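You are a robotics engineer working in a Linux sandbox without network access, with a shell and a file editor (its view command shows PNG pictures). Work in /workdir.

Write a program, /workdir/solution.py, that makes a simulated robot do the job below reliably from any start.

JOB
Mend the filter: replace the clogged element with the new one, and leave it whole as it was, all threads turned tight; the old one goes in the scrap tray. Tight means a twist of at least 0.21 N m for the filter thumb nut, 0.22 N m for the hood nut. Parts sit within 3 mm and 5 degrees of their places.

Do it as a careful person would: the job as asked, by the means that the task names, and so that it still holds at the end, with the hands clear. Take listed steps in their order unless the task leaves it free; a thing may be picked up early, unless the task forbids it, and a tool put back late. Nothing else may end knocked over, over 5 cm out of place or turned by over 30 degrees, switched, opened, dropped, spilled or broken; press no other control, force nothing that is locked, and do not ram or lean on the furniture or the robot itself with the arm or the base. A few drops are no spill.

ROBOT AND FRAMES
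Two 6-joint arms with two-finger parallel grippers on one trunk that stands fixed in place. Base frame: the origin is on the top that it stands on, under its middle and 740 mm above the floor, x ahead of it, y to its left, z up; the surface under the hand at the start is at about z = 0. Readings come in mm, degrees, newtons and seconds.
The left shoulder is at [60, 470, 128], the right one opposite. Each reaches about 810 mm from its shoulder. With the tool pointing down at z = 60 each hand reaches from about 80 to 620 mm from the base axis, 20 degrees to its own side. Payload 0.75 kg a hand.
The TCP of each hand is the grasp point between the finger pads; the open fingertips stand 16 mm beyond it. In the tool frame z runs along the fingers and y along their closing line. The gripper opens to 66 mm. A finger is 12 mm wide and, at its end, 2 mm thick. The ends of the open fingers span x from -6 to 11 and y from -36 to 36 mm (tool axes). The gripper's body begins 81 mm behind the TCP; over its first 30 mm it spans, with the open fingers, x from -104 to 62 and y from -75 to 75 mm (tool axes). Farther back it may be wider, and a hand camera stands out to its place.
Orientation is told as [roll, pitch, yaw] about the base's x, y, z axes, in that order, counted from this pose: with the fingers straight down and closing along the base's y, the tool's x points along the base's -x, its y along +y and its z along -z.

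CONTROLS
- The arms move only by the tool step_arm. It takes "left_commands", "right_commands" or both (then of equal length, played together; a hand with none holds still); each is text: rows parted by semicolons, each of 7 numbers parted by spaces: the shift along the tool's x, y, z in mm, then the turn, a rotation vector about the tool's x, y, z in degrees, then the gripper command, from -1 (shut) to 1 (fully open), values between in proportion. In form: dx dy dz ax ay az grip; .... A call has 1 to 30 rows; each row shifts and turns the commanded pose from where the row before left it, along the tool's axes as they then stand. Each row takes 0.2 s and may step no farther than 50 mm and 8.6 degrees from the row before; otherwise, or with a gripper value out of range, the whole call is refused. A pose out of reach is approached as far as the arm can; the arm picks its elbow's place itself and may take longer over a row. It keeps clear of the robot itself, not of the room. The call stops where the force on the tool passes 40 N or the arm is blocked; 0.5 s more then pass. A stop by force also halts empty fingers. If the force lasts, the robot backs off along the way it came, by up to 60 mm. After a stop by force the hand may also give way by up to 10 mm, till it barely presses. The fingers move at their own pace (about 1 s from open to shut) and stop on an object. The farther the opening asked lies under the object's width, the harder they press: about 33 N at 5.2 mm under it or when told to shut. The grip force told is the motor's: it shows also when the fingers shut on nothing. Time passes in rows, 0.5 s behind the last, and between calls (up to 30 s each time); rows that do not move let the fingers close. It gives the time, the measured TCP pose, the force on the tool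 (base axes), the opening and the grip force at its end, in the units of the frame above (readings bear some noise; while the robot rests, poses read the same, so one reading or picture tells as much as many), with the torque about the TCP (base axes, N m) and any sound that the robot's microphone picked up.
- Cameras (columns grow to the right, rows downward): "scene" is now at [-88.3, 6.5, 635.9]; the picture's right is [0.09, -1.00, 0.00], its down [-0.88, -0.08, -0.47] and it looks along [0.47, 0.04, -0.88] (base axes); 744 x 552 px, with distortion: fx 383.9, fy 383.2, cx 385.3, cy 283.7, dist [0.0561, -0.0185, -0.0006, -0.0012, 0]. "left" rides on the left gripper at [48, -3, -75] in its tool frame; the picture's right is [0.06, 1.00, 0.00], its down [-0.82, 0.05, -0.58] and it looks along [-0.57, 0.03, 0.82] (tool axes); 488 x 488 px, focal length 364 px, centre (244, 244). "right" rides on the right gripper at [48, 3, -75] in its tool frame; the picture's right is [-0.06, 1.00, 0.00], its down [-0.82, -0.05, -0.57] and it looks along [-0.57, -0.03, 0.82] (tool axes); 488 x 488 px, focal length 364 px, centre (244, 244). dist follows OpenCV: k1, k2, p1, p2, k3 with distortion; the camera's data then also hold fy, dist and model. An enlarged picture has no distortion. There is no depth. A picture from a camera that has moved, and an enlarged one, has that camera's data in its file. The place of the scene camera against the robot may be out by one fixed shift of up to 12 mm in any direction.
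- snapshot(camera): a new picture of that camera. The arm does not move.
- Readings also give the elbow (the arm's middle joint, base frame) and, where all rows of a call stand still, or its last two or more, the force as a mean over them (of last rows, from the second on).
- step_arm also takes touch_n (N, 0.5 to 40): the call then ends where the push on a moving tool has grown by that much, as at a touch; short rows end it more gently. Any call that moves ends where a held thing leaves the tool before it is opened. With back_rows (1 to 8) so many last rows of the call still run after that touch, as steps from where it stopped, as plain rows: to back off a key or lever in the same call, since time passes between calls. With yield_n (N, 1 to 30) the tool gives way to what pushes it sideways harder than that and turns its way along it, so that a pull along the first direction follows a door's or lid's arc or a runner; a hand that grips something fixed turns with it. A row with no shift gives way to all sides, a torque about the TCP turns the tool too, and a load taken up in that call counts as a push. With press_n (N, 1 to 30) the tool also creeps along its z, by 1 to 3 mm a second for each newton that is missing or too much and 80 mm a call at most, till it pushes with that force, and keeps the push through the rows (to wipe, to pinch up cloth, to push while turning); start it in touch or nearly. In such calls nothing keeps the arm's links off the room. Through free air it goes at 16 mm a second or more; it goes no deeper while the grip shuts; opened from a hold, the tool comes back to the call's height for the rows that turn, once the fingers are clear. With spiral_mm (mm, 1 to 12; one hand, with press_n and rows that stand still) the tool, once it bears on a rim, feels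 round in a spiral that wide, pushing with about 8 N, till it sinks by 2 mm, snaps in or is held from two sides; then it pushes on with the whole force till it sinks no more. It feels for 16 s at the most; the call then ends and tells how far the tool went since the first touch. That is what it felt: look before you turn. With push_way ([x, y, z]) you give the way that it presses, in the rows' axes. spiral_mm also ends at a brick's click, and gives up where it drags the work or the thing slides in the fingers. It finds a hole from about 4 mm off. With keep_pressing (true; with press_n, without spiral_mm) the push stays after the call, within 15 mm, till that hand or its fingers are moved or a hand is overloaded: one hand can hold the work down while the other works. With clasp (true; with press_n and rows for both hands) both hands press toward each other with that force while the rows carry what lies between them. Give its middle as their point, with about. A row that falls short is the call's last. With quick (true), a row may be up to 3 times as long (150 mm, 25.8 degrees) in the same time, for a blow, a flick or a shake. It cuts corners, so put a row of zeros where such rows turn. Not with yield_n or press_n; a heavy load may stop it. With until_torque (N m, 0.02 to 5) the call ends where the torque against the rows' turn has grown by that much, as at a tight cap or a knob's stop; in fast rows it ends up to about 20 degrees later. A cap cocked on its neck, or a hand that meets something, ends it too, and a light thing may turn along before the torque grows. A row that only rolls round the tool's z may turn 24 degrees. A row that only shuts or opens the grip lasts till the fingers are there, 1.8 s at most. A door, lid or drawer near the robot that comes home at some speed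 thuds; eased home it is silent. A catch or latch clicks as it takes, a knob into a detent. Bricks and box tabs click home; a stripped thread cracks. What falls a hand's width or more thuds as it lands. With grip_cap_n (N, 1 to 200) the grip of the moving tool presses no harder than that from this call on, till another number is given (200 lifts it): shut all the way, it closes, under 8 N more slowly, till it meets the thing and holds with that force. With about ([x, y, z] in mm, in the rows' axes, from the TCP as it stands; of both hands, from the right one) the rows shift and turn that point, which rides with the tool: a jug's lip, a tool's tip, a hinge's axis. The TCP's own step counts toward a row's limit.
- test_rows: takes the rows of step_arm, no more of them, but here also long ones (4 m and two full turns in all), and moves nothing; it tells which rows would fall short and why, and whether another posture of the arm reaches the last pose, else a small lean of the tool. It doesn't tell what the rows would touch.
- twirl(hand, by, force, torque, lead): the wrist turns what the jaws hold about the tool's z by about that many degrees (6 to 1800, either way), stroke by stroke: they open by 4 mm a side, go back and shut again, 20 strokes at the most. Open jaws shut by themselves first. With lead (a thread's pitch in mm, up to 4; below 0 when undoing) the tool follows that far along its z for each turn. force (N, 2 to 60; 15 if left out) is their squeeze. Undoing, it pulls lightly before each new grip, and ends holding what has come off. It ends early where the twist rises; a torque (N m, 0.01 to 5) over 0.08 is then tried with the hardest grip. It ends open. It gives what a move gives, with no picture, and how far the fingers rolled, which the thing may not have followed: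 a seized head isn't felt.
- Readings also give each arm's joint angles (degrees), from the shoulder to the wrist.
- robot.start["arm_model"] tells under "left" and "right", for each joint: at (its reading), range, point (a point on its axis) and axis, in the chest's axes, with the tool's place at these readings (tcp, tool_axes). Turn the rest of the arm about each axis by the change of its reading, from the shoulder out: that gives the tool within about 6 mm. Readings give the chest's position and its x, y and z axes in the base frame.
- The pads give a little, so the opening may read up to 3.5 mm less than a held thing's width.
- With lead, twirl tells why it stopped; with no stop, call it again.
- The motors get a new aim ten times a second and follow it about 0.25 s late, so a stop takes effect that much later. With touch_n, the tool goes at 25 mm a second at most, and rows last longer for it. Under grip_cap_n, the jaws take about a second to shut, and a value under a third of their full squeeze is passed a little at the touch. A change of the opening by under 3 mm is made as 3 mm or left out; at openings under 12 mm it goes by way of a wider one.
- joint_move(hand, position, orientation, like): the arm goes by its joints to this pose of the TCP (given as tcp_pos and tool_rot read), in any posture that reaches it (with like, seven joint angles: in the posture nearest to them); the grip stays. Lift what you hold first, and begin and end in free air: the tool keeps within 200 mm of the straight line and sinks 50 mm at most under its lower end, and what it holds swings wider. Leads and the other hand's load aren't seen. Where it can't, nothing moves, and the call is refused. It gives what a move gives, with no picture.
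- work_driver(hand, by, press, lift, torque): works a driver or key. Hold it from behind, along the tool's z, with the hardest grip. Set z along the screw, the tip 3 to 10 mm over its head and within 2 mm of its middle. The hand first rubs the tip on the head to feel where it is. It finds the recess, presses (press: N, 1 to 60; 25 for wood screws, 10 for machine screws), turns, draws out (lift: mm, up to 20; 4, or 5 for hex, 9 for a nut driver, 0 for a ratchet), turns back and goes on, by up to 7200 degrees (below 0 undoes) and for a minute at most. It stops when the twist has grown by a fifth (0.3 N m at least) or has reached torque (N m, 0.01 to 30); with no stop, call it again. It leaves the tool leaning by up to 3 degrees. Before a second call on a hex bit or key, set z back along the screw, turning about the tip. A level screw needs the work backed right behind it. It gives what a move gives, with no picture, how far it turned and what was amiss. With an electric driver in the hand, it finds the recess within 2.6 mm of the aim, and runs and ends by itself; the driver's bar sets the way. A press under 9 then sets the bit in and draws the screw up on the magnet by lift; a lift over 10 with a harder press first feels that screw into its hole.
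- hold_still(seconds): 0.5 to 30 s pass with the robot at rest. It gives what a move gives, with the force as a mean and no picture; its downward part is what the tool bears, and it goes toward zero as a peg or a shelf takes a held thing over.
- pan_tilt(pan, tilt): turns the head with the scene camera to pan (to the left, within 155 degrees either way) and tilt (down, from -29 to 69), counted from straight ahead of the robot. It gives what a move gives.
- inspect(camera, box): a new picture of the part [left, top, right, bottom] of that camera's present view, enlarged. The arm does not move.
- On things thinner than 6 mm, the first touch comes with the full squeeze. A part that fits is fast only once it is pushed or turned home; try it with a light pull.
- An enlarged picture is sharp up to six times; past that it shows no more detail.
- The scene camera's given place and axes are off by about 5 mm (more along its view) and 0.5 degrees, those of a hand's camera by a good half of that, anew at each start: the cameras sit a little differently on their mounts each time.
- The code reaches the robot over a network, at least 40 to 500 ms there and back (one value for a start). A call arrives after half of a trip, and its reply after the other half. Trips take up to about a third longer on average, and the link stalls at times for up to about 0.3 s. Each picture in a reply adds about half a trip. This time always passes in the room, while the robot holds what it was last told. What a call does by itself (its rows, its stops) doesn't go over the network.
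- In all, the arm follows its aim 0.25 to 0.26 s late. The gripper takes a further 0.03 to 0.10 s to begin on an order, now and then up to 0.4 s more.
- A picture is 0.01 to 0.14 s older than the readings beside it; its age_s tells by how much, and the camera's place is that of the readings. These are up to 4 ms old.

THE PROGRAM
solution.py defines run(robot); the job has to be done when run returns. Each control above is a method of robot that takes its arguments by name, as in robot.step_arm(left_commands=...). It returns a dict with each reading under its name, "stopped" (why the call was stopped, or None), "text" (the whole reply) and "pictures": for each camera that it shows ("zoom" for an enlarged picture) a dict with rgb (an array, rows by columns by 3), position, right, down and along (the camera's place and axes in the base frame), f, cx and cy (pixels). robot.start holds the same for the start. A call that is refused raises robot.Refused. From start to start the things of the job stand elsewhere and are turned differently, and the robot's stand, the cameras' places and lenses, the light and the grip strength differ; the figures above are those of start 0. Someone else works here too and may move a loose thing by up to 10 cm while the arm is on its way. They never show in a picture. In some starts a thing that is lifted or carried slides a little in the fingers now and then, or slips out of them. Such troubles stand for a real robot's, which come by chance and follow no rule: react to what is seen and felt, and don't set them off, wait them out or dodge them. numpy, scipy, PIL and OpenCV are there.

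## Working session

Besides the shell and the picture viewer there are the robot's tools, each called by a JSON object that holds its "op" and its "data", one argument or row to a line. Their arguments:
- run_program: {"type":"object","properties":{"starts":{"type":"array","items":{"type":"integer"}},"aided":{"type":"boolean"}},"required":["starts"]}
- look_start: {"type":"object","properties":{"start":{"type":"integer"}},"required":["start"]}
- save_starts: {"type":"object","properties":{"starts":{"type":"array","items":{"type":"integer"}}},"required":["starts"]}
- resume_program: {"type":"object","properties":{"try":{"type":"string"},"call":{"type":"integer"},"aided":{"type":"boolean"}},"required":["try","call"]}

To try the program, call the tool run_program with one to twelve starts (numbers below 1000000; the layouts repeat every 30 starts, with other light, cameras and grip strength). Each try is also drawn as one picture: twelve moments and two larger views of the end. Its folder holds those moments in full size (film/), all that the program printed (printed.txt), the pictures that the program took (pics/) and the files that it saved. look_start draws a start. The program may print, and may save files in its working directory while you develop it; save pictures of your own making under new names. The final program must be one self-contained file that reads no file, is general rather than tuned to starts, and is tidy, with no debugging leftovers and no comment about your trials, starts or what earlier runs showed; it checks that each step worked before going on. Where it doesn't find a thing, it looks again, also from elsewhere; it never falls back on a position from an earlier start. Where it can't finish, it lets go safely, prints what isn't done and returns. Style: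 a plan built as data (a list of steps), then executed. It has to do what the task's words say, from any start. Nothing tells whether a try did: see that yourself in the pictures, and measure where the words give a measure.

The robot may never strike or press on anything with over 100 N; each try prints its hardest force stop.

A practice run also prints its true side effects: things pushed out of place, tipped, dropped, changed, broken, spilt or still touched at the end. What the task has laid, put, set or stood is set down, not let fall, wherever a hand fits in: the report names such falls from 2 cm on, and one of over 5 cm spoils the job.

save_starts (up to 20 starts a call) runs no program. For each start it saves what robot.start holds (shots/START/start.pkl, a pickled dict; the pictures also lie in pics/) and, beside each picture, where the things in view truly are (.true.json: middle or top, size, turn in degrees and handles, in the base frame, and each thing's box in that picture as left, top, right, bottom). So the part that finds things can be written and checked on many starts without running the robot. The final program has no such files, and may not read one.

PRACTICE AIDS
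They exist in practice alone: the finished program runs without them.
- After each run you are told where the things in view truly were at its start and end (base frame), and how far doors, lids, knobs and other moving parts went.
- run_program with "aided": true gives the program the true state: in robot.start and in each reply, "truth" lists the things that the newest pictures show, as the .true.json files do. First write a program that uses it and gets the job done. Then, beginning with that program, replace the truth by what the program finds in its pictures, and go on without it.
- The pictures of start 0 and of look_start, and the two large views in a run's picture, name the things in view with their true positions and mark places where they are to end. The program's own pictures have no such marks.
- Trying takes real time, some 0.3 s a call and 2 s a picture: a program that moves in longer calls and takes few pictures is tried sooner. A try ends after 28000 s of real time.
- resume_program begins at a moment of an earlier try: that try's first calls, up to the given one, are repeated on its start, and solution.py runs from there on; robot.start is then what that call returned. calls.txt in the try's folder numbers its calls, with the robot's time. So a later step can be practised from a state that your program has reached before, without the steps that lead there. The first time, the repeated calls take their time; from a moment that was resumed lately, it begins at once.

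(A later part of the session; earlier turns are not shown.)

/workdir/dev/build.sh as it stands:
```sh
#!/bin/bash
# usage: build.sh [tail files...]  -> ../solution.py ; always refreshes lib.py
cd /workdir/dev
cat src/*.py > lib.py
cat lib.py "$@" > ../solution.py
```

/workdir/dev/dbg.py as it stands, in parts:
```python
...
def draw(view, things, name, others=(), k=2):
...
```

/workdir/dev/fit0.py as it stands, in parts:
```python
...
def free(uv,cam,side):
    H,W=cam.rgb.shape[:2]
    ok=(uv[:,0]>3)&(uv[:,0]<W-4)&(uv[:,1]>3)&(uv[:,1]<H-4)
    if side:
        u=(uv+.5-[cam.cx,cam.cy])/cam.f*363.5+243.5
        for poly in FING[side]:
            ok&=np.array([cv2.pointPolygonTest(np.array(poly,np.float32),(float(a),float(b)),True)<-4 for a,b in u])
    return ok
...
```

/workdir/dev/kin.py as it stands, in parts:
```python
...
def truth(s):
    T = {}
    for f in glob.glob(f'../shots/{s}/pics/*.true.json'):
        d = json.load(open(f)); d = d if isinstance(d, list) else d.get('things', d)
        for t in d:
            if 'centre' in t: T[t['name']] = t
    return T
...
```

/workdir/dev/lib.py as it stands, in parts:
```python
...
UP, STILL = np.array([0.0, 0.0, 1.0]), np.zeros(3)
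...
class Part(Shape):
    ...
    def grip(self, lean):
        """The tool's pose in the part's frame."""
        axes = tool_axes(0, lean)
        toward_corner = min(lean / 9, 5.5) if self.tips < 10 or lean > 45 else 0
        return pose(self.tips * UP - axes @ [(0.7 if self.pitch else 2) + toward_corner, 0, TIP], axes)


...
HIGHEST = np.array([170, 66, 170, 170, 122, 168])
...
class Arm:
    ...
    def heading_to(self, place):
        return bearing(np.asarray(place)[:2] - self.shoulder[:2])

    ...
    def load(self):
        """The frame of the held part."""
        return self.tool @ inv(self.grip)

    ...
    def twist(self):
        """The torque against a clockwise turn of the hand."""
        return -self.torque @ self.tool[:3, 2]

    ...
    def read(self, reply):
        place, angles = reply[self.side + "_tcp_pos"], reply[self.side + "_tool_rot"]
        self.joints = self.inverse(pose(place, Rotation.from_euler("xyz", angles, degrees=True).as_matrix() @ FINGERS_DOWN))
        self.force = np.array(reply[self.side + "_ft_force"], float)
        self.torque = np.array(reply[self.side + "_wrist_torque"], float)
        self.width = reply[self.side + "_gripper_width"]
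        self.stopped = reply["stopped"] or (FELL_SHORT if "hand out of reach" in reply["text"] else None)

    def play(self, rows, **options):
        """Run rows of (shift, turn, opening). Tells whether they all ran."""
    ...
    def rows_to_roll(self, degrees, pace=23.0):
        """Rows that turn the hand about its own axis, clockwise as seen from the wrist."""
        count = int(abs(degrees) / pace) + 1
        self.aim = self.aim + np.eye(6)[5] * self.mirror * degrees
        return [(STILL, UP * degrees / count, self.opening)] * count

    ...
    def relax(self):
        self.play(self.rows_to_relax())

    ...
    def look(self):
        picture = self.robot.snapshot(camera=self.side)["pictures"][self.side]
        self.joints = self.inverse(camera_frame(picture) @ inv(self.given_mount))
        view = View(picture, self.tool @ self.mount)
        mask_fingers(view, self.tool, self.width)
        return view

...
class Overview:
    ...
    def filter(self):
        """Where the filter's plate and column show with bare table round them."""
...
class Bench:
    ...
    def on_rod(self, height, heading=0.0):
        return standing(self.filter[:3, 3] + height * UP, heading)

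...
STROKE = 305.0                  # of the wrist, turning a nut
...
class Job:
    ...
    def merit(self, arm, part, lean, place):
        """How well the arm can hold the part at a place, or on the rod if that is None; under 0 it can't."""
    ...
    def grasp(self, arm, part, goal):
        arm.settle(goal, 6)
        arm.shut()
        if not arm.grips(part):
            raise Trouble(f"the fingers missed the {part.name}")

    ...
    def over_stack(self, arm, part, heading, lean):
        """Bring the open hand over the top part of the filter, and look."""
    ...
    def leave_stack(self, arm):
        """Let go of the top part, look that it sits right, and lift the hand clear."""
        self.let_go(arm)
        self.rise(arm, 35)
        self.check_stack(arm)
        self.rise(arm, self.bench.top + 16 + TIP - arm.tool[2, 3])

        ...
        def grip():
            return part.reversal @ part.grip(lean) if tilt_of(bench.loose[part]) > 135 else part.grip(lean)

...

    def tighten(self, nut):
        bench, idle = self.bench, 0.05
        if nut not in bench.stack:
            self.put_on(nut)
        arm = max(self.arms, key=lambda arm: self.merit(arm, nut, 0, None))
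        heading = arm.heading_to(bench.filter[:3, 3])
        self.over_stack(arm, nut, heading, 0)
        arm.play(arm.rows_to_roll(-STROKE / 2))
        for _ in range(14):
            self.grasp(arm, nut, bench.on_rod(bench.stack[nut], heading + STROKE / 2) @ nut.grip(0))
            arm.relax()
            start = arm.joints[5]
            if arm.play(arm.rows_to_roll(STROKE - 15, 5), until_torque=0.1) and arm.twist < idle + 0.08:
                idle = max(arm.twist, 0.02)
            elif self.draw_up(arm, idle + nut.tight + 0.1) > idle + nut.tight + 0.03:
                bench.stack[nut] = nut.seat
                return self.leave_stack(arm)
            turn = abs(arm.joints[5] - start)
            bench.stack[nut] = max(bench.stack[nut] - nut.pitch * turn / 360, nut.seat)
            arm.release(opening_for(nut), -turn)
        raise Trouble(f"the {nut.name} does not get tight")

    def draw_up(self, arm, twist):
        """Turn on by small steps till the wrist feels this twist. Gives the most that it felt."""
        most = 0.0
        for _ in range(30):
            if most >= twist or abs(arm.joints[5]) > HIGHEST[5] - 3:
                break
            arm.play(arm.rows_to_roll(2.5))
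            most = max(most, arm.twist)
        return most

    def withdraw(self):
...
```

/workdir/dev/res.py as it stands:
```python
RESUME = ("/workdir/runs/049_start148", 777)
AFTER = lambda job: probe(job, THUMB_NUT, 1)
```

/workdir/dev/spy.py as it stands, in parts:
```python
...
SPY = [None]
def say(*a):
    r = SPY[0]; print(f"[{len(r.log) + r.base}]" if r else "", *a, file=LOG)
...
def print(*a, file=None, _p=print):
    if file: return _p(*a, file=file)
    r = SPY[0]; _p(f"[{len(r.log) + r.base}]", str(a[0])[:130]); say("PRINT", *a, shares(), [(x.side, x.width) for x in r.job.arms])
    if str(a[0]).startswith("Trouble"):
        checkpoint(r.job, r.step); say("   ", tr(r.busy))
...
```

{"op": "resume_program", "data": {
  "try": "049_start148",
  "call": 777,
  "aided": true
}}

```text
start 148: the program ran to its end; ended at 1416 s after 46 calls; force stops 0; side effects: mist nut is still touched; picture: runs/051_start148/film.png
truly, at the start (base frame, mm): new element middle [284.0, -148.0, 23.0], turned 110.0 degrees; baffle disc middle [270.0, 0.0, 78.0], turned -90.0 degrees; charcoal cartridge middle [270.0, 0.0, 92.0], turned -90.0 degrees; filter hood middle [270.0, 0.0, 85.0], turned -90.0 degrees; hood nut middle [270.0, 0.0, 160.0], turned -90.0 degrees; clogged element middle [270.0, 0.0, 51.0], turned -90.0 degrees; scrap tray top [209.0, 165.0, 4.0], turned -72.0 degrees; scrap tray middle [209.0, 165.0, 15.0], turned -72.0 degrees; filter leaflet middle [526.0, -22.0, 133.0], turned -104.0 degrees
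truly, at the end (base frame, mm): new element middle [270.0, 1.0, 51.0], turned 97.0 degrees; baffle disc middle [270.0, 1.0, 78.0], turned -84.0 degrees; charcoal cartridge middle [270.0, 0.0, 92.0], turned -139.0 degrees; clamp disc middle [270.0, -1.0, 107.0], turned -60.0 degrees; filter hood middle [456.0, 584.0, 65.0], turned -6.0 degrees; filter thumb nut middle [270.0, 0.0, 118.0], turned -141.0 degrees; hood nut middle [335.0, 163.0, 10.0], turned 124.0 degrees; clogged element middle [204.0, 162.0, 27.0], turned -39.0 degrees; scrap tray top [210.0, 162.0, 4.0], turned -72.0 degrees; scrap tray middle [210.0, 162.0, 15.0], turned -72.0 degrees; filter leaflet middle [526.0, -22.0, 133.0], turned -104.0 degrees
[790] start wrist   0.0 twist  0.03 nut yaw 179.0 True
[793] ccw wrist   0.1 twist -0.17 nut yaw 179.0 True
[795] ccw wrist   0.7 twist -0.28 nut yaw 180.0 True
[797] ccw wrist   2.0 twist -0.29 nut yaw -179.0 True
[799] ccw wrist   3.0 twist -0.21 nut yaw -178.0 True
[801] ccw wrist   4.0 twist -0.25 nut yaw -177.0 True
[803] ccw wrist   5.1 twist -0.21 nut yaw -176.0 True
[805] ccw wrist   6.3 twist -0.16 nut yaw -175.0 True
[807] ccw wrist   7.5 twist -0.18 nut yaw -173.0 True
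[809] ccw wrist  11.4 twist -0.13 nut yaw -169.0 True
[811] ccw wrist  15.5 twist -0.09 nut yaw -165.0 True
[813] ccw wrist  19.8 twist -0.06 nut yaw -161.0 True
[815] ccw wrist  23.6 twist -0.04 nut yaw -157.0 True
[817] ccw wrist  27.8 twist -0.07 nut yaw -153.0 True
[819] ccw wrist  31.7 twist -0.04 nut yaw -149.0 True
[821] ccw wrist  35.7 twist -0.05 nut yaw -145.0 True
[823] ccw wrist  39.6 twist -0.04 nut yaw -141.0 True
[823] The filter is mended.
```

```bash
cd /workdir/dev && cat > twist.py <<'E'
def probe(job, nut, sign):
    bench = job.bench
    arm = max(job.arms, key=lambda arm: job.merit(arm, nut, 0, None))
    heading = arm.heading_to(bench.filter[:3, 3])
    job.over_stack(arm, nut, heading, 0)
    job.grasp(arm, nut, bench.on_rod(bench.stack[nut], heading) @ nut.grip(0))
    arm.relax()
    q0 = arm.joints[5]
    def show(tag):
        arm.look(); print(f"{tag} wrist {abs(arm.joints[5]-q0):5.1f} twist {arm.twist:5.2f} nut yaw {SPY[0].truth.get(nut.name, {}).get('yaw')} w {arm.width} F {arm.force}")
    show("start")
    for k in range(36):
        arm.play(arm.rows_to_roll(sign * (1.5 if k < 6 else 3.0))); show("cw ")
LIMIT = 0
E
./build.sh spy.py twist.py res.py
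```

```text
(no output)
```

{"op": "resume_program", "data": {
  "try": "049_start148",
  "call": 777,
  "aided": true
}}

```text
start 148: the program ran to its end; ended at 1434 s after 84 calls; force stops 0; side effects: mist nut is still touched; picture: runs/052_start148/film.png
truly, at the start (base frame, mm): new element middle [284.0, -148.0, 23.0], turned 110.0 degrees; baffle disc middle [270.0, 0.0, 78.0], turned -90.0 degrees; charcoal cartridge middle [270.0, 0.0, 92.0], turned -90.0 degrees; filter hood middle [270.0, 0.0, 85.0], turned -90.0 degrees; hood nut middle [270.0, 0.0, 160.0], turned -90.0 degrees; clogged element middle [270.0, 0.0, 51.0], turned -90.0 degrees; scrap tray top [209.0, 165.0, 4.0], turned -72.0 degrees; scrap tray middle [209.0, 165.0, 15.0], turned -72.0 degrees; filter leaflet middle [526.0, -22.0, 133.0], turned -104.0 degrees
truly, at the end (base frame, mm): new element middle [270.0, 1.0, 51.0], turned 97.0 degrees; baffle disc middle [270.0, 1.0, 78.0], turned -84.0 degrees; charcoal cartridge middle [270.0, 0.0, 92.0], turned -140.0 degrees; clamp disc middle [270.0, -1.0, 106.0], turned -60.0 degrees; filter hood middle [456.0, 584.0, 65.0], turned -6.0 degrees; filter thumb nut middle [270.0, 0.0, 118.0], turned 165.0 degrees; hood nut middle [335.0, 163.0, 10.0], turned 124.0 degrees; clogged element middle [204.0, 162.0, 27.0], turned -39.0 degrees; scrap tray top [210.0, 162.0, 4.0], turned -72.0 degrees; scrap tray middle [210.0, 162.0, 15.0], turned -72.0 degrees; filter leaflet middle [526.0, -22.0, 133.0], turned -104.0 degrees
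ut yaw 179.0 w 26.7 F [  3.4 -10.    2.1]
[797] cw  wrist   4.9 twist  0.20 nut yaw 179.0 w 26.7 F [  7.  -16.8   4.9]
[799] cw  wrist   6.7 twist  0.14 nut yaw 179.0 w 26.4 F [  3.8 -11.1   1.2]
[801] cw  wrist   8.4 twist  0.15 nut yaw 179.0 w 26.4 F [-4.3  8.3 -3.8]
[803] cw  wrist  10.6 twist  0.29 nut yaw 179.0 w 26.1 F [-3.   5.5 -1.4]
[805] cw  wrist  13.2 twist  0.34 nut yaw 178.0 w 26.1 F [  3.8 -13.6   3.1]
[807] cw  wrist  16.1 twist  0.45 nut yaw 177.0 w 26.1 F [-3.7  6.9 -0.3]
[809] cw  wrist  18.9 twist  0.44 nut yaw 175.0 w 26.1 F [-2.9  3.4  0.1]
[811] cw  wrist  21.5 twist  0.57 nut yaw 173.0 w 26.4 F [-3.3  2.8  0.2]
[813] cw  wrist  24.8 twist  0.52 nut yaw 171.0 w 26.4 F [-4.   7.2 -1. ]
[815] cw  wrist  27.7 twist  0.59 nut yaw 171.0 w 26.7 F [ 2.6 -9.6  3.6]
[817] cw  wrist  30.7 twist  0.54 nut yaw 171.0 w 26.7 F [ 2.6 -8.6  5.8]
[819] cw  wrist  34.3 twist  0.45 nut yaw 171.0 w 26.7 F [-0.9  1.   0.7]
[821] cw  wrist  38.0 twist  0.23 nut yaw 171.0 w 26.4 F [-1.8  5.4  0.3]
[823] cw  wrist  40.8 twist  0.30 nut yaw 171.0 w 26.1 F [0.  3.1 1.5]
[825] cw  wrist  43.5 twist  0.37 nut yaw 171.0 w 25.8 F [-2.4  7.   0.1]
[827] cw  wrist  46.2 twist  0.49 nut yaw 171.0 w 25.8 F [-1.6  4.   0.6]
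[829] cw  wrist  49.0 twist  0.48 nut yaw 170.0 w 25.8 F [-5.  13.8  0.7]
[831] cw  wrist  52.9 twist  0.21 nut yaw 170.0 w 25.5 F [-3.5 13.8  0.5]
[833] cw  wrist  57.0 twist  0.02 nut yaw 170.0 w 24.6 F [0.5 4.9 0.2]
[835] cw  wrist  59.8 twist  0.07 nut yaw 170.0 w 24.0 F [-0.6  7.8  0.1]
[837] cw  wrist  62.6 twist  0.11 nut yaw 170.0 w 23.7 F [-0.7  9.3  0.2]
[839] cw  wrist  65.0 twist  0.22 nut yaw 170.0 w 23.4 F [2.  2.5 1.3]
[841] cw  wrist  68.1 twist  0.18 nut yaw 170.0 w 22.8 F [4.3 1.9 1.9]
[843] cw  wrist  70.1 twist  0.50 nut yaw 170.0 w 23.1 F [3.9 0.7 2.4]
[845] cw  wrist  72.5 twist  0.62 nut yaw 168.0 w 23.1 F [ 6.4 -8.3  8.3]
[847] cw  wrist  75.2 twist  0.74 nut yaw 166.0 w 23.1 F [ 2.6 -0.2  2.3]
[849] cw  wrist  80.0 twist  0.21 nut yaw 165.0 w 21.6 F [3.8 0.3 0.9]
[851] cw  wrist  82.8 twist  0.23 nut yaw 165.0 w 20.7 F [ 0.5 10.2 -0.3]
[853] cw  wrist  85.6 twist  0.33 nut yaw 165.0 w 20.1 F [ 4.9  1.6 -0.5]
[855] cw  wrist  88.6 twist  0.33 nut yaw 165.0 w 19.5 F [-1.2 17.2 -5.8]
[857] cw  wrist  91.6 twist  0.42 nut yaw 165.0 w 18.9 F [ 1.8  9.9 -2.1]
[859] cw  wrist  95.3 twist  0.13 nut yaw 165.0 w 16.5 F [6.1 1.2 0.2]
[861] cw  wrist  98.3 twist  0.21 nut yaw 165.0 w 15.3 F [ 5.2  5.8 -4.1]
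[861] The filter is mended.
```

```bash
cd /workdir/runs && python3 - <<'E'
import pickle,glob,numpy as np
from scipy.spatial.transform import Rotation as R
np.set_printoptions(precision=2,suppress=True,linewidth=220)
fs=sorted(glob.glob('03[6-9]_start*/log.pkl'))+sorted(glob.glob('04[0-9]_start*/log.pkl'))
sds=[];rows_=[]
for f in fs:
    L=pickle.load(open(f,'rb')); free=[];draw=[];q=[];w=None
    def flush():
        global free,draw,q
        if draw and len(free)>3:
            sds.append(np.std(free,ddof=1)); print(f[:12],side_[0],f"w{w:.0f} free {np.mean(free):.3f}±{np.std(free,ddof=1):.3f} last {free[-1]:.2f} draw",np.array(draw), f"net_last {draw[-1]-np.mean(free):.2f}")
        if draw: free=[];draw=[];q=[]
    for i,(n,k,r) in enumerate(L):
        if n!='step_arm': flush(); continue
        side='left' if 'left_commands' in k else 'right'
        rows=np.array([[float(v) for v in x.split()] for x in k[side+'_commands'].split(';')])
        z=(R.from_euler('xyz',r[side+'_tool_rot'],degrees=True).as_matrix()@np.diag([-1,1,-1.]))[:,2]
        tw=-np.array(r[side+'_wrist_torque'])@z
        if k.get('until_torque')==0.1:
            if not r['stopped']: free.append(tw)
        elif len(rows)==1 and abs(rows[0,5]-2.5)<1e-3 and not rows[0,:5].any():
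            draw.append(tw); side_=side; w=r[side+'_gripper_width']
    flush()
print(np.mean(sds))
E
```

```text
036_start72/ r w26 free 0.058±0.019 last 0.05 draw [0.36] net_last 0.30
036_start72/ r w34 free 0.067±0.022 last 0.05 draw [0.28 0.31 0.4 ] net_last 0.33
036_start74/ r w26 free 0.063±0.017 last 0.06 draw [0.35 0.36 0.35 0.25 0.22 0.1  0.19 0.36 0.41] net_last 0.35
036_start77/ r w26 free 0.056±0.037 last 0.07 draw [0.45] net_last 0.39
036_start77/ r w35 free 0.062±0.024 last 0.05 draw [0.22 0.29 0.35 0.41] net_last 0.35
036_start79/ r w26 free 0.052±0.032 last 0.07 draw [0.28 0.36] net_last 0.31
036_start79/ r w35 free 0.075±0.013 last 0.08 draw [0.28 0.31 0.36 0.4  0.47] net_last 0.40
036_start82/ l w26 free 0.068±0.021 last 0.06 draw [0.28 0.36 0.38 0.39] net_last 0.32
036_start82/ l w34 free 0.084±0.021 last 0.06 draw [0.27 0.31 0.37 0.49] net_last 0.41
036_start85/ r w26 free 0.065±0.027 last 0.11 draw [0.29 0.33 0.43] net_last 0.36
036_start85/ r w34 free 0.067±0.030 last 0.07 draw [0.24 0.23 0.36 0.39 0.44] net_last 0.37
036_start88/ l w26 free 0.060±0.019 last 0.07 draw [0.34 0.4 ] net_last 0.34
036_start88/ l w34 free 0.077±0.014 last 0.05 draw [0.36] net_last 0.28
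036_start90/ l w27 free 0.067±0.019 last 0.06 draw [0.26 0.34 0.36] net_last 0.30
036_start90/ l w35 free 0.073±0.022 last 0.06 draw [0.24 0.26 0.31 0.4 ] net_last 0.33
036_start93/ l w26 free 0.056±0.018 last 0.08 draw [0.36 0.42] net_last 0.36
036_start93/ l w34 free 0.054±0.016 last 0.05 draw [0.23 0.27 0.33 0.37 0.4 ] net_last 0.35
036_start96/ l w26 free 0.054±0.026 last 0.02 draw [0.3  0.35] net_last 0.29
036_start96/ l w34 free 0.067±0.018 last 0.09 draw [0.28 0.36 0.4  0.44] net_last 0.37
036_start99/ l w27 free 0.077±0.025 last 0.09 draw [0.23 0.44] net_last 0.36
036_start99/ l w35 free 0.073±0.031 last 0.10 draw [0.36 0.44] net_last 0.36
037_start74/ r w34 free 0.070±0.033 last 0.14 draw [0.27 0.43 0.45 0.53] net_last 0.46
038_start102 r w26 free 0.053±0.030 last 0.02 draw [0.31 0.36] net_last 0.30
038_start104 r w26 free 0.060±0.032 last 0.04 draw [0.2  0.27 0.31 0.35] net_last 0.29
038_start108 r w26 free 0.060±0.030 last -0.00 draw [0.2  0.29 0.37] net_last 0.31
038_start108 r w34 free 0.069±0.020 last 0.07 draw [0.25 0.41] net_last 0.34
038_start109 r w26 free 0.062±0.027 last 0.10 draw [0.35 0.36] net_last 0.30
038_start109 r w34 free 0.064±0.024 last 0.05 draw [0.36 0.39] net_last 0.32
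038_start111 r w26 free 0.080±0.033 last 0.11 draw [0.33 0.43] net_last 0.35
038_start111 r w34 free 0.068±0.018 last 0.08 draw [0.3  0.31 0.46 0.47] net_last 0.40
039_start112 l w26 free 0.086±0.029 last 0.06 draw [0.27 0.4 ] net_last 0.32
039_start112 l w34 free 0.081±0.025 last 0.06 draw [0.25 0.32 0.37 0.45] net_last 0.36
039_start113 r w26 free 0.060±0.026 last 0.07 draw [0.27 0.34] net_last 0.28
039_start119 l w27 free 0.061±0.020 last 0.06 draw [0.33 0.42] net_last 0.36
039_start120 l w27 free 0.069±0.022 last 0.05 draw [0.35] net_last 0.28
040_start120 l w34 free 0.075±0.029 last 0.12 draw [0.24 0.28 0.37 0.41 0.47] net_last 0.40
041_start114 r w26 free 0.063±0.027 last 0.06 draw [0.26 0.36 0.39 0.5 ] net_last 0.44
041_start114 r w35 free 0.068±0.025 last 0.04 draw [0.19 0.26 0.38] net_last 0.31
043_start135 r w26 free 0.061±0.033 last 0.07 draw [0.27 0.34 0.27 0.15 0.19 0.22 0.32 0.4 ] net_last 0.34
043_start135 r w35 free 0.071±0.025 last 0.07 draw [0.07 0.06 0.09 0.04 0.05 0.07 0.07 0.12 0.08 0.1  0.1  0.09 0.35] net_last 0.27
043_start136 r w26 free 0.065±0.032 last 0.04 draw [0.26 0.28 0.37] net_last 0.31
043_start136 r w34 free 0.082±0.031 last 0.03 draw [0.22 0.32 0.32 0.34 0.43] net_last 0.35
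043_start137 r w26 free 0.055±0.027 last 0.03 draw [0.28 0.3  0.37 0.42] net_last 0.36
043_start137 r w34 free 0.063±0.027 last 0.07 draw [0.24 0.42] net_last 0.36
043_start139 r w26 free 0.054±0.020 last 0.05 draw [0.32 0.34 0.41] net_last 0.36
043_start139 r w34 free 0.065±0.021 last 0.06 draw [0.25 0.44] net_last 0.37
043_start140 l w26 free 0.082±0.030 last 0.13 draw [0.35 0.35 0.29 0.19 0.19 0.22 0.32 0.38] net_last 0.30
043_start140 l w34 free 0.067±0.017 last 0.09 draw [0.28 0.39 0.5 ] net_last 0.43
049_start146 r w26 free 0.065±0.032 last 0.06 draw [0.32 0.4 ] net_last 0.33
049_start146 r w34 free 0.073±0.017 last 0.09 draw [0.29 0.4  0.43] net_last 0.36
049_start148 l w26 free 0.070±0.027 last 0.01 draw [0.24 0.36] net_last 0.29
049_start148 l w34 free 0.085±0.018 last 0.12 draw [0.28 0.34 0.43] net_last 0.34
0.024622908608054214
```

```bash
cd /workdir/dev && cat > twist.py <<'E'
def probe(job, nut, sign):
    bench = job.bench
    arm = max(job.arms, key=lambda arm: job.merit(arm, nut, 0, None))
    heading = arm.heading_to(bench.filter[:3, 3])
    job.over_stack(arm, nut, heading, 0)
    job.grasp(arm, nut, bench.on_rod(bench.stack[nut], heading) @ nut.grip(0))
    arm.relax()
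    arm.play(arm.rows_to_roll(2.0))
    for n in (1, 3, 6, 12):
        v = []
        for k in range(14):
            arm.play([(STILL, STILL, 0.0)] * n); v.append(arm.twist)
        print(f"{n} rows: {np.mean(v):.3f} sd {np.std(v, ddof=1):.3f}")
    say(SPY[0].last["text"])
    for s in (0.5, 2):
        v = []
        for k in range(14):
            arm.read(job.robot.hold_still(seconds=s)); v.append(arm.twist)
        print(f"hold {s}: {np.mean(v):.3f} sd {np.std(v, ddof=1):.3f}")
    say(SPY[0].last["text"])
LIMIT = 0
E
./build.sh spy.py twist.py res.py
```

```text
(no output)
```

{"op": "resume_program", "data": {
  "try": "049_start148",
  "call": 777,
  "aided": true
}}

```text
start 148: the program ran to its end; ended at 1546 s after 96 calls; force stops 0; side effects: mist nut is still touched; picture: runs/053_start148/film.png
truly, at the start (base frame, mm): new element middle [284.0, -148.0, 23.0], turned 110.0 degrees; baffle disc middle [270.0, 0.0, 78.0], turned -90.0 degrees; charcoal cartridge middle [270.0, 0.0, 92.0], turned -90.0 degrees; filter hood middle [270.0, 0.0, 85.0], turned -90.0 degrees; hood nut middle [270.0, 0.0, 160.0], turned -90.0 degrees; clogged element middle [270.0, 0.0, 51.0], turned -90.0 degrees; scrap tray top [209.0, 165.0, 4.0], turned -72.0 degrees; scrap tray middle [209.0, 165.0, 15.0], turned -72.0 degrees; filter leaflet middle [526.0, -22.0, 133.0], turned -104.0 degrees
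truly, at the end (base frame, mm): new element middle [270.0, 1.0, 51.0], turned 97.0 degrees; baffle disc middle [270.0, 1.0, 78.0], turned -84.0 degrees; charcoal cartridge middle [270.0, 0.0, 92.0], turned -140.0 degrees; clamp disc middle [270.0, -1.0, 106.0], turned -60.0 degrees; filter hood middle [456.0, 584.0, 65.0], turned -6.0 degrees; filter thumb nut middle [270.0, 0.0, 118.0], turned 179.0 degrees; hood nut middle [335.0, 163.0, 10.0], turned 124.0 degrees; clogged element middle [204.0, 162.0, 27.0], turned -39.0 degrees; scrap tray top [210.0, 162.0, 4.0], turned -72.0 degrees; scrap tray middle [210.0, 162.0, 15.0], turned -72.0 degrees; filter leaflet middle [526.0, -22.0, 133.0], turned -104.0 degrees
[803] 1 rows: 0.178 sd 0.040
[817] 3 rows: 0.119 sd 0.023
[831] 6 rows: 0.072 sd 0.023
[845] 12 rows: 0.033 sd 0.023
[859] hold 0.5: 0.018 sd 0.025
[873] hold 2: 0.013 sd 0.022
[873] The filter is mended.
```

```bash
cd /workdir/dev && python3 - <<'E'
p='src/6_job.py'; s=open(p).read()
def sub(a,b):
    global s
    assert s.count(a)==1,a
    s=s.replace(a,b)
sub('''    def tighten(self, nut):
        bench, idle = self.bench, 0.05
''','''    def tighten(self, nut):
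        """Run the nut down and draw it up. Each grip that slips beyond the twist needed lowers the margin asked."""
        bench, idle, margin = self.bench, [0.06], 0.07
''')
sub('''            start = arm.joints[5]
            if arm.play(arm.rows_to_roll(STROKE - 15, 5), until_torque=0.1) and arm.twist < idle + 0.08:
                idle = max(arm.twist, 0.02)
            elif self.draw_up(arm, idle + nut.tight + 0.1) > idle + nut.tight + 0.03:
                bench.stack[nut] = nut.seat
                return self.leave_stack(arm)
''','''            start, needed = arm.joints[5], np.mean(idle) + nut.tight
            if arm.play(arm.rows_to_roll(STROKE - 15, 5), until_torque=0.1) and arm.twist < np.mean(idle) + 0.08:
                idle.append(arm.twist)
            else:
                beyond = self.draw_up(arm, needed + 0.1) - needed
                if beyond > margin:
                    bench.stack[nut] = nut.seat
                    return self.leave_stack(arm)
                margin *= 0.75 if beyond > 0 else 1
''')
sub('''        """Turn on by small steps till the wrist feels this twist. Gives the most that it felt."""
        most = 0.0
        for _ in range(30):
            if most >= twist or abs(arm.joints[5]) > HIGHEST[5] - 3:
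                break
            arm.play(arm.rows_to_roll(2.5))
            most = max(most, arm.twist)
        return most
''','''        """Turn on by small steps till the wrist feels this twist. Gives the most that it felt, as a mean of two steps."""
        most = last = 0.0
        for _ in range(16):
            if most >= twist or abs(arm.joints[5]) > HIGHEST[5] - 3:
                break
            arm.play(arm.rows_to_roll(2.5))
            most, last = max(most, (last + arm.twist) / 2), arm.twist
        return most
''')
open(p,'w').write(s)
E
./build.sh spy.py && sed -n '/def tighten/,/def withdraw/p' lib.py
```

```text
    def tighten(self, nut):
        """Run the nut down and draw it up. Each grip that slips beyond the twist needed lowers the margin asked."""
        bench, idle, margin = self.bench, [0.06], 0.07
        if nut not in bench.stack:
            self.put_on(nut)
        arm = max(self.arms, key=lambda arm: self.merit(arm, nut, 0, None))
        heading = arm.heading_to(bench.filter[:3, 3])
        self.over_stack(arm, nut, heading, 0)
        arm.play(arm.rows_to_roll(-STROKE / 2))
        for _ in range(14):
            self.grasp(arm, nut, bench.on_rod(bench.stack[nut], heading + STROKE / 2) @ nut.grip(0))
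            arm.relax()
            start, needed = arm.joints[5], np.mean(idle) + nut.tight
            if arm.play(arm.rows_to_roll(STROKE - 15, 5), until_torque=0.1) and arm.twist < np.mean(idle) + 0.08:
                idle.append(arm.twist)
            else:
                beyond = self.draw_up(arm, needed + 0.1) - needed
                if beyond > margin:
                    bench.stack[nut] = nut.seat
                    return self.leave_stack(arm)
                margin *= 0.75 if beyond > 0 else 1
            turn = abs(arm.joints[5] - start)
            bench.stack[nut] = max(bench.stack[nut] - nut.pitch * turn / 360, nut.seat)
            arm.release(opening_for(nut), -turn)
        raise Trouble(f"the {nut.name} does not get tight")

    def draw_up(self, arm, twist):
        """Turn on by small steps till the wrist feels this twist. Gives the most that it felt, as a mean of two steps."""
        most = last = 0.0
        for _ in range(16):
            if most >= twist or abs(arm.joints[5]) > HIGHEST[5] - 3:
                break
            arm.play(arm.rows_to_roll(2.5))
            most, last = max(most, (last + arm.twist) / 2), arm.twist
        return most

    def withdraw(self):
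```

{"op": "run_program", "data": {
  "starts": [158,159,160,161,162,163,164,165,166,167,168,169],
  "aided": true
}}

```text
start 158: the program ran to its end; ended at 1539 s after 849 calls; force stops 0; side effects: none; picture: runs/054_start158/film.png
truly, at the start (base frame, mm): new element middle [475.0, -133.0, 23.0], turned 46.0 degrees; baffle disc middle [270.0, -50.0, 78.0], turned -90.0 degrees; charcoal cartridge middle [270.0, -50.0, 92.0], turned -90.0 degrees; filter hood middle [270.0, -50.0, 85.0], turned -90.0 degrees; hood nut middle [270.0, -50.0, 160.0], turned -90.0 degrees; clogged element middle [270.0, -50.0, 51.0], turned -90.0 degrees; scrap tray top [285.0, 178.0, 4.0], turned -87.0 degrees; scrap tray middle [285.0, 178.0, 15.0], turned -87.0 degrees
truly, at the end (base frame, mm): new element middle [270.0, -49.0, 51.0], turned 71.0 degrees; baffle disc middle [271.0, -50.0, 78.0], turned -91.0 degrees; charcoal cartridge middle [269.0, -51.0, 92.0], turned -90.0 degrees; filter hood middle [270.0, -49.0, 85.0], turned -89.0 degrees; hood nut middle [270.0, -50.0, 160.0], turned -27.0 degrees; clogged element middle [285.0, 175.0, 27.0], turned -52.0 degrees; scrap tray top [286.0, 178.0, 4.0], turned -87.0 degrees; scrap tray middle [286.0, 178.0, 15.0], turned -87.0 degrees
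[849] The filter is mended.

start 159: the program ran to its end; ended at 1650 s after 843 calls; force stops 0; side effects: none; picture: runs/054_start159/film.png
truly, at the start (base frame, mm): new element middle [121.0, -171.0, 23.0], turned 83.0 degrees; baffle disc middle [220.0, 0.0, 78.0], turned -90.0 degrees; charcoal cartridge middle [220.0, 0.0, 92.0], turned -90.0 degrees; filter hood middle [220.0, 0.0, 85.0], turned -90.0 degrees; hood nut middle [220.0, 0.0, 160.0], turned -90.0 degrees; clogged element middle [220.0, 0.0, 51.0], turned -90.0 degrees; scrap tray top [240.0, 219.0, 4.0], turned -88.0 degrees; filter leaflet middle [476.0, -93.0, 133.0], turned -84.0 degrees; scrap tray middle [240.0, 219.0, 15.0], turned -88.0 degrees
truly, at the end (base frame, mm): new element middle [220.0, 0.0, 51.0], turned 126.0 degrees; baffle disc middle [221.0, 0.0, 78.0], turned -88.0 degrees; charcoal cartridge middle [220.0, 0.0, 92.0], turned -86.0 degrees; filter hood middle [220.0, 1.0, 85.0], turned -90.0 degrees; hood nut middle [220.0, 0.0, 160.0], turned -35.0 degrees; clogged element middle [239.0, 214.0, 27.0], turned -123.0 degrees; scrap tray top [241.0, 217.0, 4.0], turned -88.0 degrees; scrap tray middle [241.0, 217.0, 15.0], turned -88.0 degrees
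[843] The filter is mended.

start 160: the program ran to its end; ended at 1678 s after 863 calls; force stops 0; side effects: none; picture: runs/054_start160/film.png
truly, at the start (base frame, mm): new element middle [296.0, -173.0, 23.0], turned 78.0 degrees; baffle disc middle [270.0, -50.0, 78.0], turned -90.0 degrees; charcoal cartridge middle [270.0, -50.0, 92.0], turned -90.0 degrees; filter hood middle [270.0, -50.0, 85.0], turned -90.0 degrees; hood nut middle [270.0, -50.0, 160.0], turned -90.0 degrees; clogged element middle [270.0, -50.0, 51.0], turned -90.0 degrees; scrap tray top [336.0, 160.0, 4.0], turned -99.0 degrees; scrap tray middle [336.0, 160.0, 15.0], turned -99.0 degrees; filter leaflet middle [606.0, 64.0, 133.0], turned -108.0 degrees
truly, at the end (base frame, mm): new element middle [271.0, -49.0, 51.0], turned 53.0 degrees; baffle disc middle [270.0, -50.0, 78.0], turned -65.0 degrees; charcoal cartridge middle [271.0, -50.0, 92.0], turned -89.0 degrees; filter hood middle [269.0, -50.0, 85.0], turned -90.0 degrees; hood nut middle [270.0, -50.0, 160.0], turned -17.0 degrees; clogged element middle [336.0, 152.0, 27.0], turned -45.0 degrees; scrap tray top [337.0, 160.0, 4.0], turned -99.0 degrees
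[368] Trouble: the new element is not where it was.
[863] The filter is mended.

start 161: the program ran to its end; ended at 1745 s after 878 calls; force stops 0; side effects: none; picture: runs/054_start161/film.png
truly, at the start (base frame, mm): new element middle [104.0, -137.0, 23.0], turned 62.0 degrees; baffle disc middle [270.0, -50.0, 78.0], turned -90.0 degrees; charcoal cartridge middle [270.0, -50.0, 92.0], turned -90.0 degrees; filter hood middle [270.0, -50.0, 85.0], turned -90.0 degrees; hood nut middle [270.0, -50.0, 160.0], turned -90.0 degrees; clogged element middle [270.0, -50.0, 51.0], turned -90.0 degrees; scrap tray top [329.0, 183.0, 4.0], turned -59.0 degrees; scrap tray middle [329.0, 183.0, 15.0], turned -59.0 degrees; filter leaflet middle [542.0, -157.0, 133.0], turned -88.0 degrees
truly, at the end (base frame, mm): new element middle [271.0, -50.0, 51.0], turned -9.0 degrees; baffle disc middle [270.0, -50.0, 78.0], turned -89.0 degrees; charcoal cartridge middle [269.0, -50.0, 92.0], turned -107.0 degrees; filter hood middle [270.0, -50.0, 85.0], turned -90.0 degrees; hood nut middle [270.0, -50.0, 160.0], turned -24.0 degrees; clogged element middle [325.0, 179.0, 27.0], turned -45.0 degrees; scrap tray top [329.0, 182.0, 4.0], turned -59.0 degrees
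[325] Trouble: the left arm was stopped (stopped in row 27 (left hand): the held thing left the tool; the commanded pose is now the meas
[878] The filter is mended.

start 162: the program ran to its end; ended at 1844 s after 922 calls; force stops 0; side effects: none; picture: runs/054_start162/film.png
truly, at the start (base frame, mm): new element middle [127.0, 39.0, 23.0], turned -80.0 degrees; baffle disc middle [270.0, 0.0, 78.0], turned -90.0 degrees; charcoal cartridge middle [270.0, 0.0, 92.0], turned -90.0 degrees; filter hood middle [270.0, 0.0, 85.0], turned -90.0 degrees; hood nut middle [270.0, 0.0, 160.0], turned -90.0 degrees; clogged element middle [270.0, 0.0, 51.0], turned -90.0 degrees; scrap tray top [310.0, 245.0, 4.0], turned -103.0 degrees; scrap tray middle [310.0, 245.0, 15.0], turned -103.0 degrees; filter leaflet middle [533.0, 76.0, 133.0], turned -97.0 degrees
truly, at the end (base frame, mm): new element middle [271.0, 0.0, 51.0], turned -39.0 degrees; baffle disc middle [271.0, 1.0, 78.0], turned -90.0 degrees; charcoal cartridge middle [270.0, 1.0, 92.0], turned -93.0 degrees; filter hood middle [270.0, 0.0, 85.0], turned -88.0 degrees; hood nut middle [270.0, 0.0, 160.0], turned -20.0 degrees; clogged element middle [310.0, 237.0, 27.0], turned -17.0 degrees; scrap tray top [312.0, 243.0, 4.0], turned -103.0 degrees; scrap tray middle [312.0, 243.0, 15.0], turned -103.0 degrees
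[922] The filter is mended.

start 163: the program ran to its end; ended at 1699 s after 830 calls; force stops 0; side effects: none; picture: runs/054_start163/film.png
truly, at the start (base frame, mm): new element middle [184.0, 143.0, 23.0], turned -177.0 degrees; baffle disc middle [270.0, 50.0, 78.0], turned -90.0 degrees; charcoal cartridge middle [270.0, 50.0, 92.0], turned -90.0 degrees; filter hood middle [270.0, 50.0, 85.0], turned -90.0 degrees; hood nut middle [270.0, 50.0, 160.0], turned -90.0 degrees; clogged element middle [270.0, 50.0, 51.0], turned -90.0 degrees; scrap tray top [239.0, 273.0, 4.0], turned -67.0 degrees; scrap tray middle [239.0, 273.0, 15.0], turned -67.0 degrees; filter leaflet middle [509.0, 173.0, 133.0], turned -104.0 degrees
truly, at the end (base frame, mm): new element middle [270.0, 49.0, 51.0], turned 108.0 degrees; baffle disc middle [269.0, 50.0, 78.0], turned -89.0 degrees; charcoal cartridge middle [270.0, 50.0, 92.0], turned -90.0 degrees; filter hood middle [271.0, 50.0, 85.0], turned -87.0 degrees; hood nut middle [270.0, 50.0, 160.0], turned -25.0 degrees; clogged element middle [235.0, 270.0, 27.0], turned 0.0 degrees; scrap tray top [241.0, 273.0, 4.0], turned -67.0 degrees; scrap tray middle [241.0, 273.0, 15.0], turned -67.0 degrees
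[830] The filter is mended.

start 164: the program ran to its end; ended at 1673 s after 881 calls; force stops 0; side effects: none; picture: runs/054_start164/film.png
truly, at the start (base frame, mm): new element middle [363.0, -256.0, 23.0], turned -11.0 degrees; baffle disc middle [270.0, -100.0, 78.0], turned -90.0 degrees; charcoal cartridge middle [270.0, -100.0, 92.0], turned -90.0 degrees; filter hood middle [270.0, -100.0, 85.0], turned -90.0 degrees; hood nut middle [270.0, -100.0, 160.0], turned -90.0 degrees; clogged element middle [270.0, -100.0, 51.0], turned -90.0 degrees; scrap tray top [195.0, 157.0, 4.0], turned -89.0 degrees; filter leaflet middle [568.0, -169.0, 133.0], turned -84.0 degrees
truly, at the end (base frame, mm): new element middle [270.0, -99.0, 51.0], turned -12.0 degrees; baffle disc middle [269.0, -100.0, 78.0], turned -95.0 degrees; charcoal cartridge middle [269.0, -100.0, 92.0], turned -81.0 degrees; clamp disc middle [270.0, -101.0, 106.0], turned -89.0 degrees; filter hood middle [270.0, -100.0, 85.0], turned -94.0 degrees; filter thumb nut middle [270.0, -100.0, 118.0], turned 39.0 degrees; hood nut middle [270.0, -100.0, 160.0], turned -32.0 degrees; clogged element middle [191.0, 155.0, 27.0], turned -73.0 degrees; scrap tray top [195.0, 157.0, 4.0], turned -89.0 degrees
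[881] The filter is mended.

start 165: the program ran to its end; ended at 1615 s after 817 calls; force stops 0; side effects: none; picture: runs/054_start165/film.png
truly, at the start (base frame, mm): new element middle [327.0, -244.0, 23.0], turned 35.0 degrees; baffle disc middle [270.0, -100.0, 78.0], turned -90.0 degrees; charcoal cartridge middle [270.0, -100.0, 92.0], turned -90.0 degrees; filter hood middle [270.0, -100.0, 85.0], turned -90.0 degrees; hood nut middle [270.0, -100.0, 160.0], turned -90.0 degrees; clogged element middle [270.0, -100.0, 51.0], turned -90.0 degrees; scrap tray top [237.0, 120.0, 4.0], turned -96.0 degrees; filter leaflet middle [613.0, -196.0, 133.0], turned -102.0 degrees
truly, at the end (base frame, mm): new element middle [271.0, -99.0, 51.0], turned 28.0 degrees; baffle disc middle [269.0, -100.0, 78.0], turned -41.0 degrees; charcoal cartridge middle [270.0, -99.0, 92.0], turned -115.0 degrees; clamp disc middle [270.0, -99.0, 106.0], turned -90.0 degrees; filter hood middle [270.0, -99.0, 85.0], turned -91.0 degrees; filter thumb nut middle [270.0, -100.0, 118.0], turned 35.0 degrees; hood nut middle [270.0, -100.0, 160.0], turned -18.0 degrees; clogged element middle [235.0, 123.0, 27.0], turned -77.0 degrees
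[817] The filter is mended.

start 166: the program ran to its end; ended at 1658 s after 841 calls; force stops 0; side effects: none; picture: runs/054_start166/film.png
truly, at the start (base frame, mm): new element middle [181.0, -257.0, 23.0], turned 16.0 degrees; baffle disc middle [170.0, -100.0, 78.0], turned -90.0 degrees; charcoal cartridge middle [170.0, -100.0, 92.0], turned -90.0 degrees; filter hood middle [170.0, -100.0, 85.0], turned -90.0 degrees; hood nut middle [170.0, -100.0, 160.0], turned -90.0 degrees; clogged element middle [170.0, -100.0, 51.0], turned -90.0 degrees; scrap tray top [162.0, 78.0, 4.0], turned -53.0 degrees; filter leaflet middle [448.0, -138.0, 133.0], turned -94.0 degrees
truly, at the end (base frame, mm): new element middle [170.0, -99.0, 51.0], turned -71.0 degrees; baffle disc middle [170.0, -101.0, 78.0], turned -115.0 degrees; charcoal cartridge middle [170.0, -100.0, 92.0], turned -66.0 degrees; filter hood middle [169.0, -100.0, 85.0], turned -95.0 degrees; hood nut middle [170.0, -100.0, 160.0], turned -15.0 degrees; clogged element middle [160.0, 75.0, 27.0], turned -62.0 degrees; scrap tray top [163.0, 76.0, 4.0], turned -53.0 degrees
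[841] The filter is mended.

start 167: the program ran to its end; ended at 1686 s after 884 calls; force stops 0; side effects: none; picture: runs/054_start167/film.png
truly, at the start (base frame, mm): new element middle [177.0, -243.0, 23.0], turned 68.0 degrees; baffle disc middle [170.0, -50.0, 78.0], turned -90.0 degrees; charcoal cartridge middle [170.0, -50.0, 92.0], turned -90.0 degrees; filter hood middle [170.0, -50.0, 85.0], turned -90.0 degrees; hood nut middle [170.0, -50.0, 160.0], turned -90.0 degrees; clogged element middle [170.0, -50.0, 51.0], turned -90.0 degrees; scrap tray top [106.0, 180.0, 4.0], turned -120.0 degrees; filter leaflet middle [492.0, -143.0, 133.0], turned -106.0 degrees
truly, at the end (base frame, mm): new element middle [171.0, -49.0, 51.0], turned -1.0 degrees; baffle disc middle [170.0, -49.0, 78.0], turned -90.0 degrees; charcoal cartridge middle [170.0, -49.0, 92.0], turned -139.0 degrees; filter hood middle [170.0, -50.0, 85.0], turned -89.0 degrees; hood nut middle [170.0, -50.0, 160.0], turned 4.0 degrees; clogged element middle [106.0, 179.0, 27.0], turned -20.0 degrees; scrap tray top [107.0, 179.0, 4.0], turned -120.0 degrees; gasket carton middle [600.0, -600.0, 35.0], turned -95.0 degrees
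[379] Trouble: the new element is not where it was.
[884] The filter is mended.

start 168: the program ran to its end; ended at 719 s after 431 calls; force stops 0; side effects: none; picture: runs/054_start168/film.png
truly, at the start (base frame, mm): new element middle [184.0, -177.0, 23.0], turned -148.0 degrees; baffle disc middle [170.0, -50.0, 78.0], turned -90.0 degrees; charcoal cartridge middle [170.0, -50.0, 92.0], turned -90.0 degrees; filter hood middle [170.0, -50.0, 85.0], turned -90.0 degrees; hood nut middle [170.0, -50.0, 160.0], turned -90.0 degrees; clogged element middle [170.0, -50.0, 51.0], turned -90.0 degrees; scrap tray top [194.0, 191.0, 4.0], turned -115.0 degrees; filter leaflet middle [426.0, -173.0, 133.0], turned -101.0 degrees; scrap tray middle [194.0, 191.0, 15.0], turned -115.0 degrees
truly, at the end (base frame, mm): new element middle [184.0, -177.0, 23.0], turned -148.0 degrees; baffle disc middle [169.0, -50.0, 78.0], turned -90.0 degrees; charcoal cartridge middle [470.0, -511.0, 10.0], turned -145.0 degrees; clamp disc middle [279.0, -465.0, 5.0], turned -163.0 degrees; filter hood middle [365.0, -601.0, 65.0], turned 173.0 degrees; filter thumb nut middle [204.0, -268.0, 7.0], turned 5.0 degrees; hood nut middle [102.0, -220.0, 10.0], turned 65.0 degrees; clogged element middle [170.0, -50.0, 51.0], turned -90.0 degrees; scrap tray top [194.0, 191.0, 4.0], turned -115.0 degrees; filter leaflet middle [426.0, -173.0, 133.0], turned -101.0 degrees
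[270] Trouble: there is no room for the charcoal cartridge.
[291] Trouble: there is no room for the charcoal cartridge.
[309] Trouble: there is no room for the charcoal cartridge.
[328] Trouble: there is no room for the charcoal cartridge.
[341] Trouble: there is no room for the charcoal cartridge.
[359] Trouble: there is no room for the charcoal cartridge.
[360] Trouble: there is no room for the charcoal cartridge.
[378] Trouble: there is no room for the charcoal cartridge.
[398] Trouble: there is no room for the charcoal cartridge.
[431] Not done: take off the charcoal cartridge; take off the baffle disc; put the clogged element in the scrap tray; put on the new ele

start 169: the program ran to its end; ended at 1725 s after 876 calls; force stops 0; side effects: none; picture: runs/054_start169/film.png
truly, at the start (base frame, mm): new element middle [170.0, -128.0, 23.0], turned 106.0 degrees; baffle disc middle [220.0, 0.0, 78.0], turned -90.0 degrees; charcoal cartridge middle [220.0, 0.0, 92.0], turned -90.0 degrees; filter hood middle [220.0, 0.0, 85.0], turned -90.0 degrees; hood nut middle [220.0, 0.0, 160.0], turned -90.0 degrees; clogged element middle [220.0, 0.0, 51.0], turned -90.0 degrees; scrap tray top [151.0, 161.0, 4.0], turned -57.0 degrees; filter leaflet middle [451.0, 131.0, 133.0], turned -75.0 degrees; scrap tray middle [151.0, 161.0, 15.0], turned -57.0 degrees
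truly, at the end (base frame, mm): new element middle [220.0, 1.0, 51.0], turned 79.0 degrees; baffle disc middle [219.0, 0.0, 78.0], turned -90.0 degrees; charcoal cartridge middle [220.0, 0.0, 92.0], turned -92.0 degrees; filter hood middle [219.0, 0.0, 85.0], turned -93.0 degrees; filter thumb nut middle [220.0, 0.0, 118.0], turned 39.0 degrees; hood nut middle [220.0, 0.0, 160.0], turned 73.0 degrees; clogged element middle [150.0, 159.0, 27.0], turned -43.0 degrees; scrap tray top [152.0, 159.0, 4.0], turned -57.0 degrees
[246] Trouble: the right arm was stopped (stopped in row 11 (right hand): the held thing left the tool; the commanded pose is now the me
[876] The filter is mended.
```

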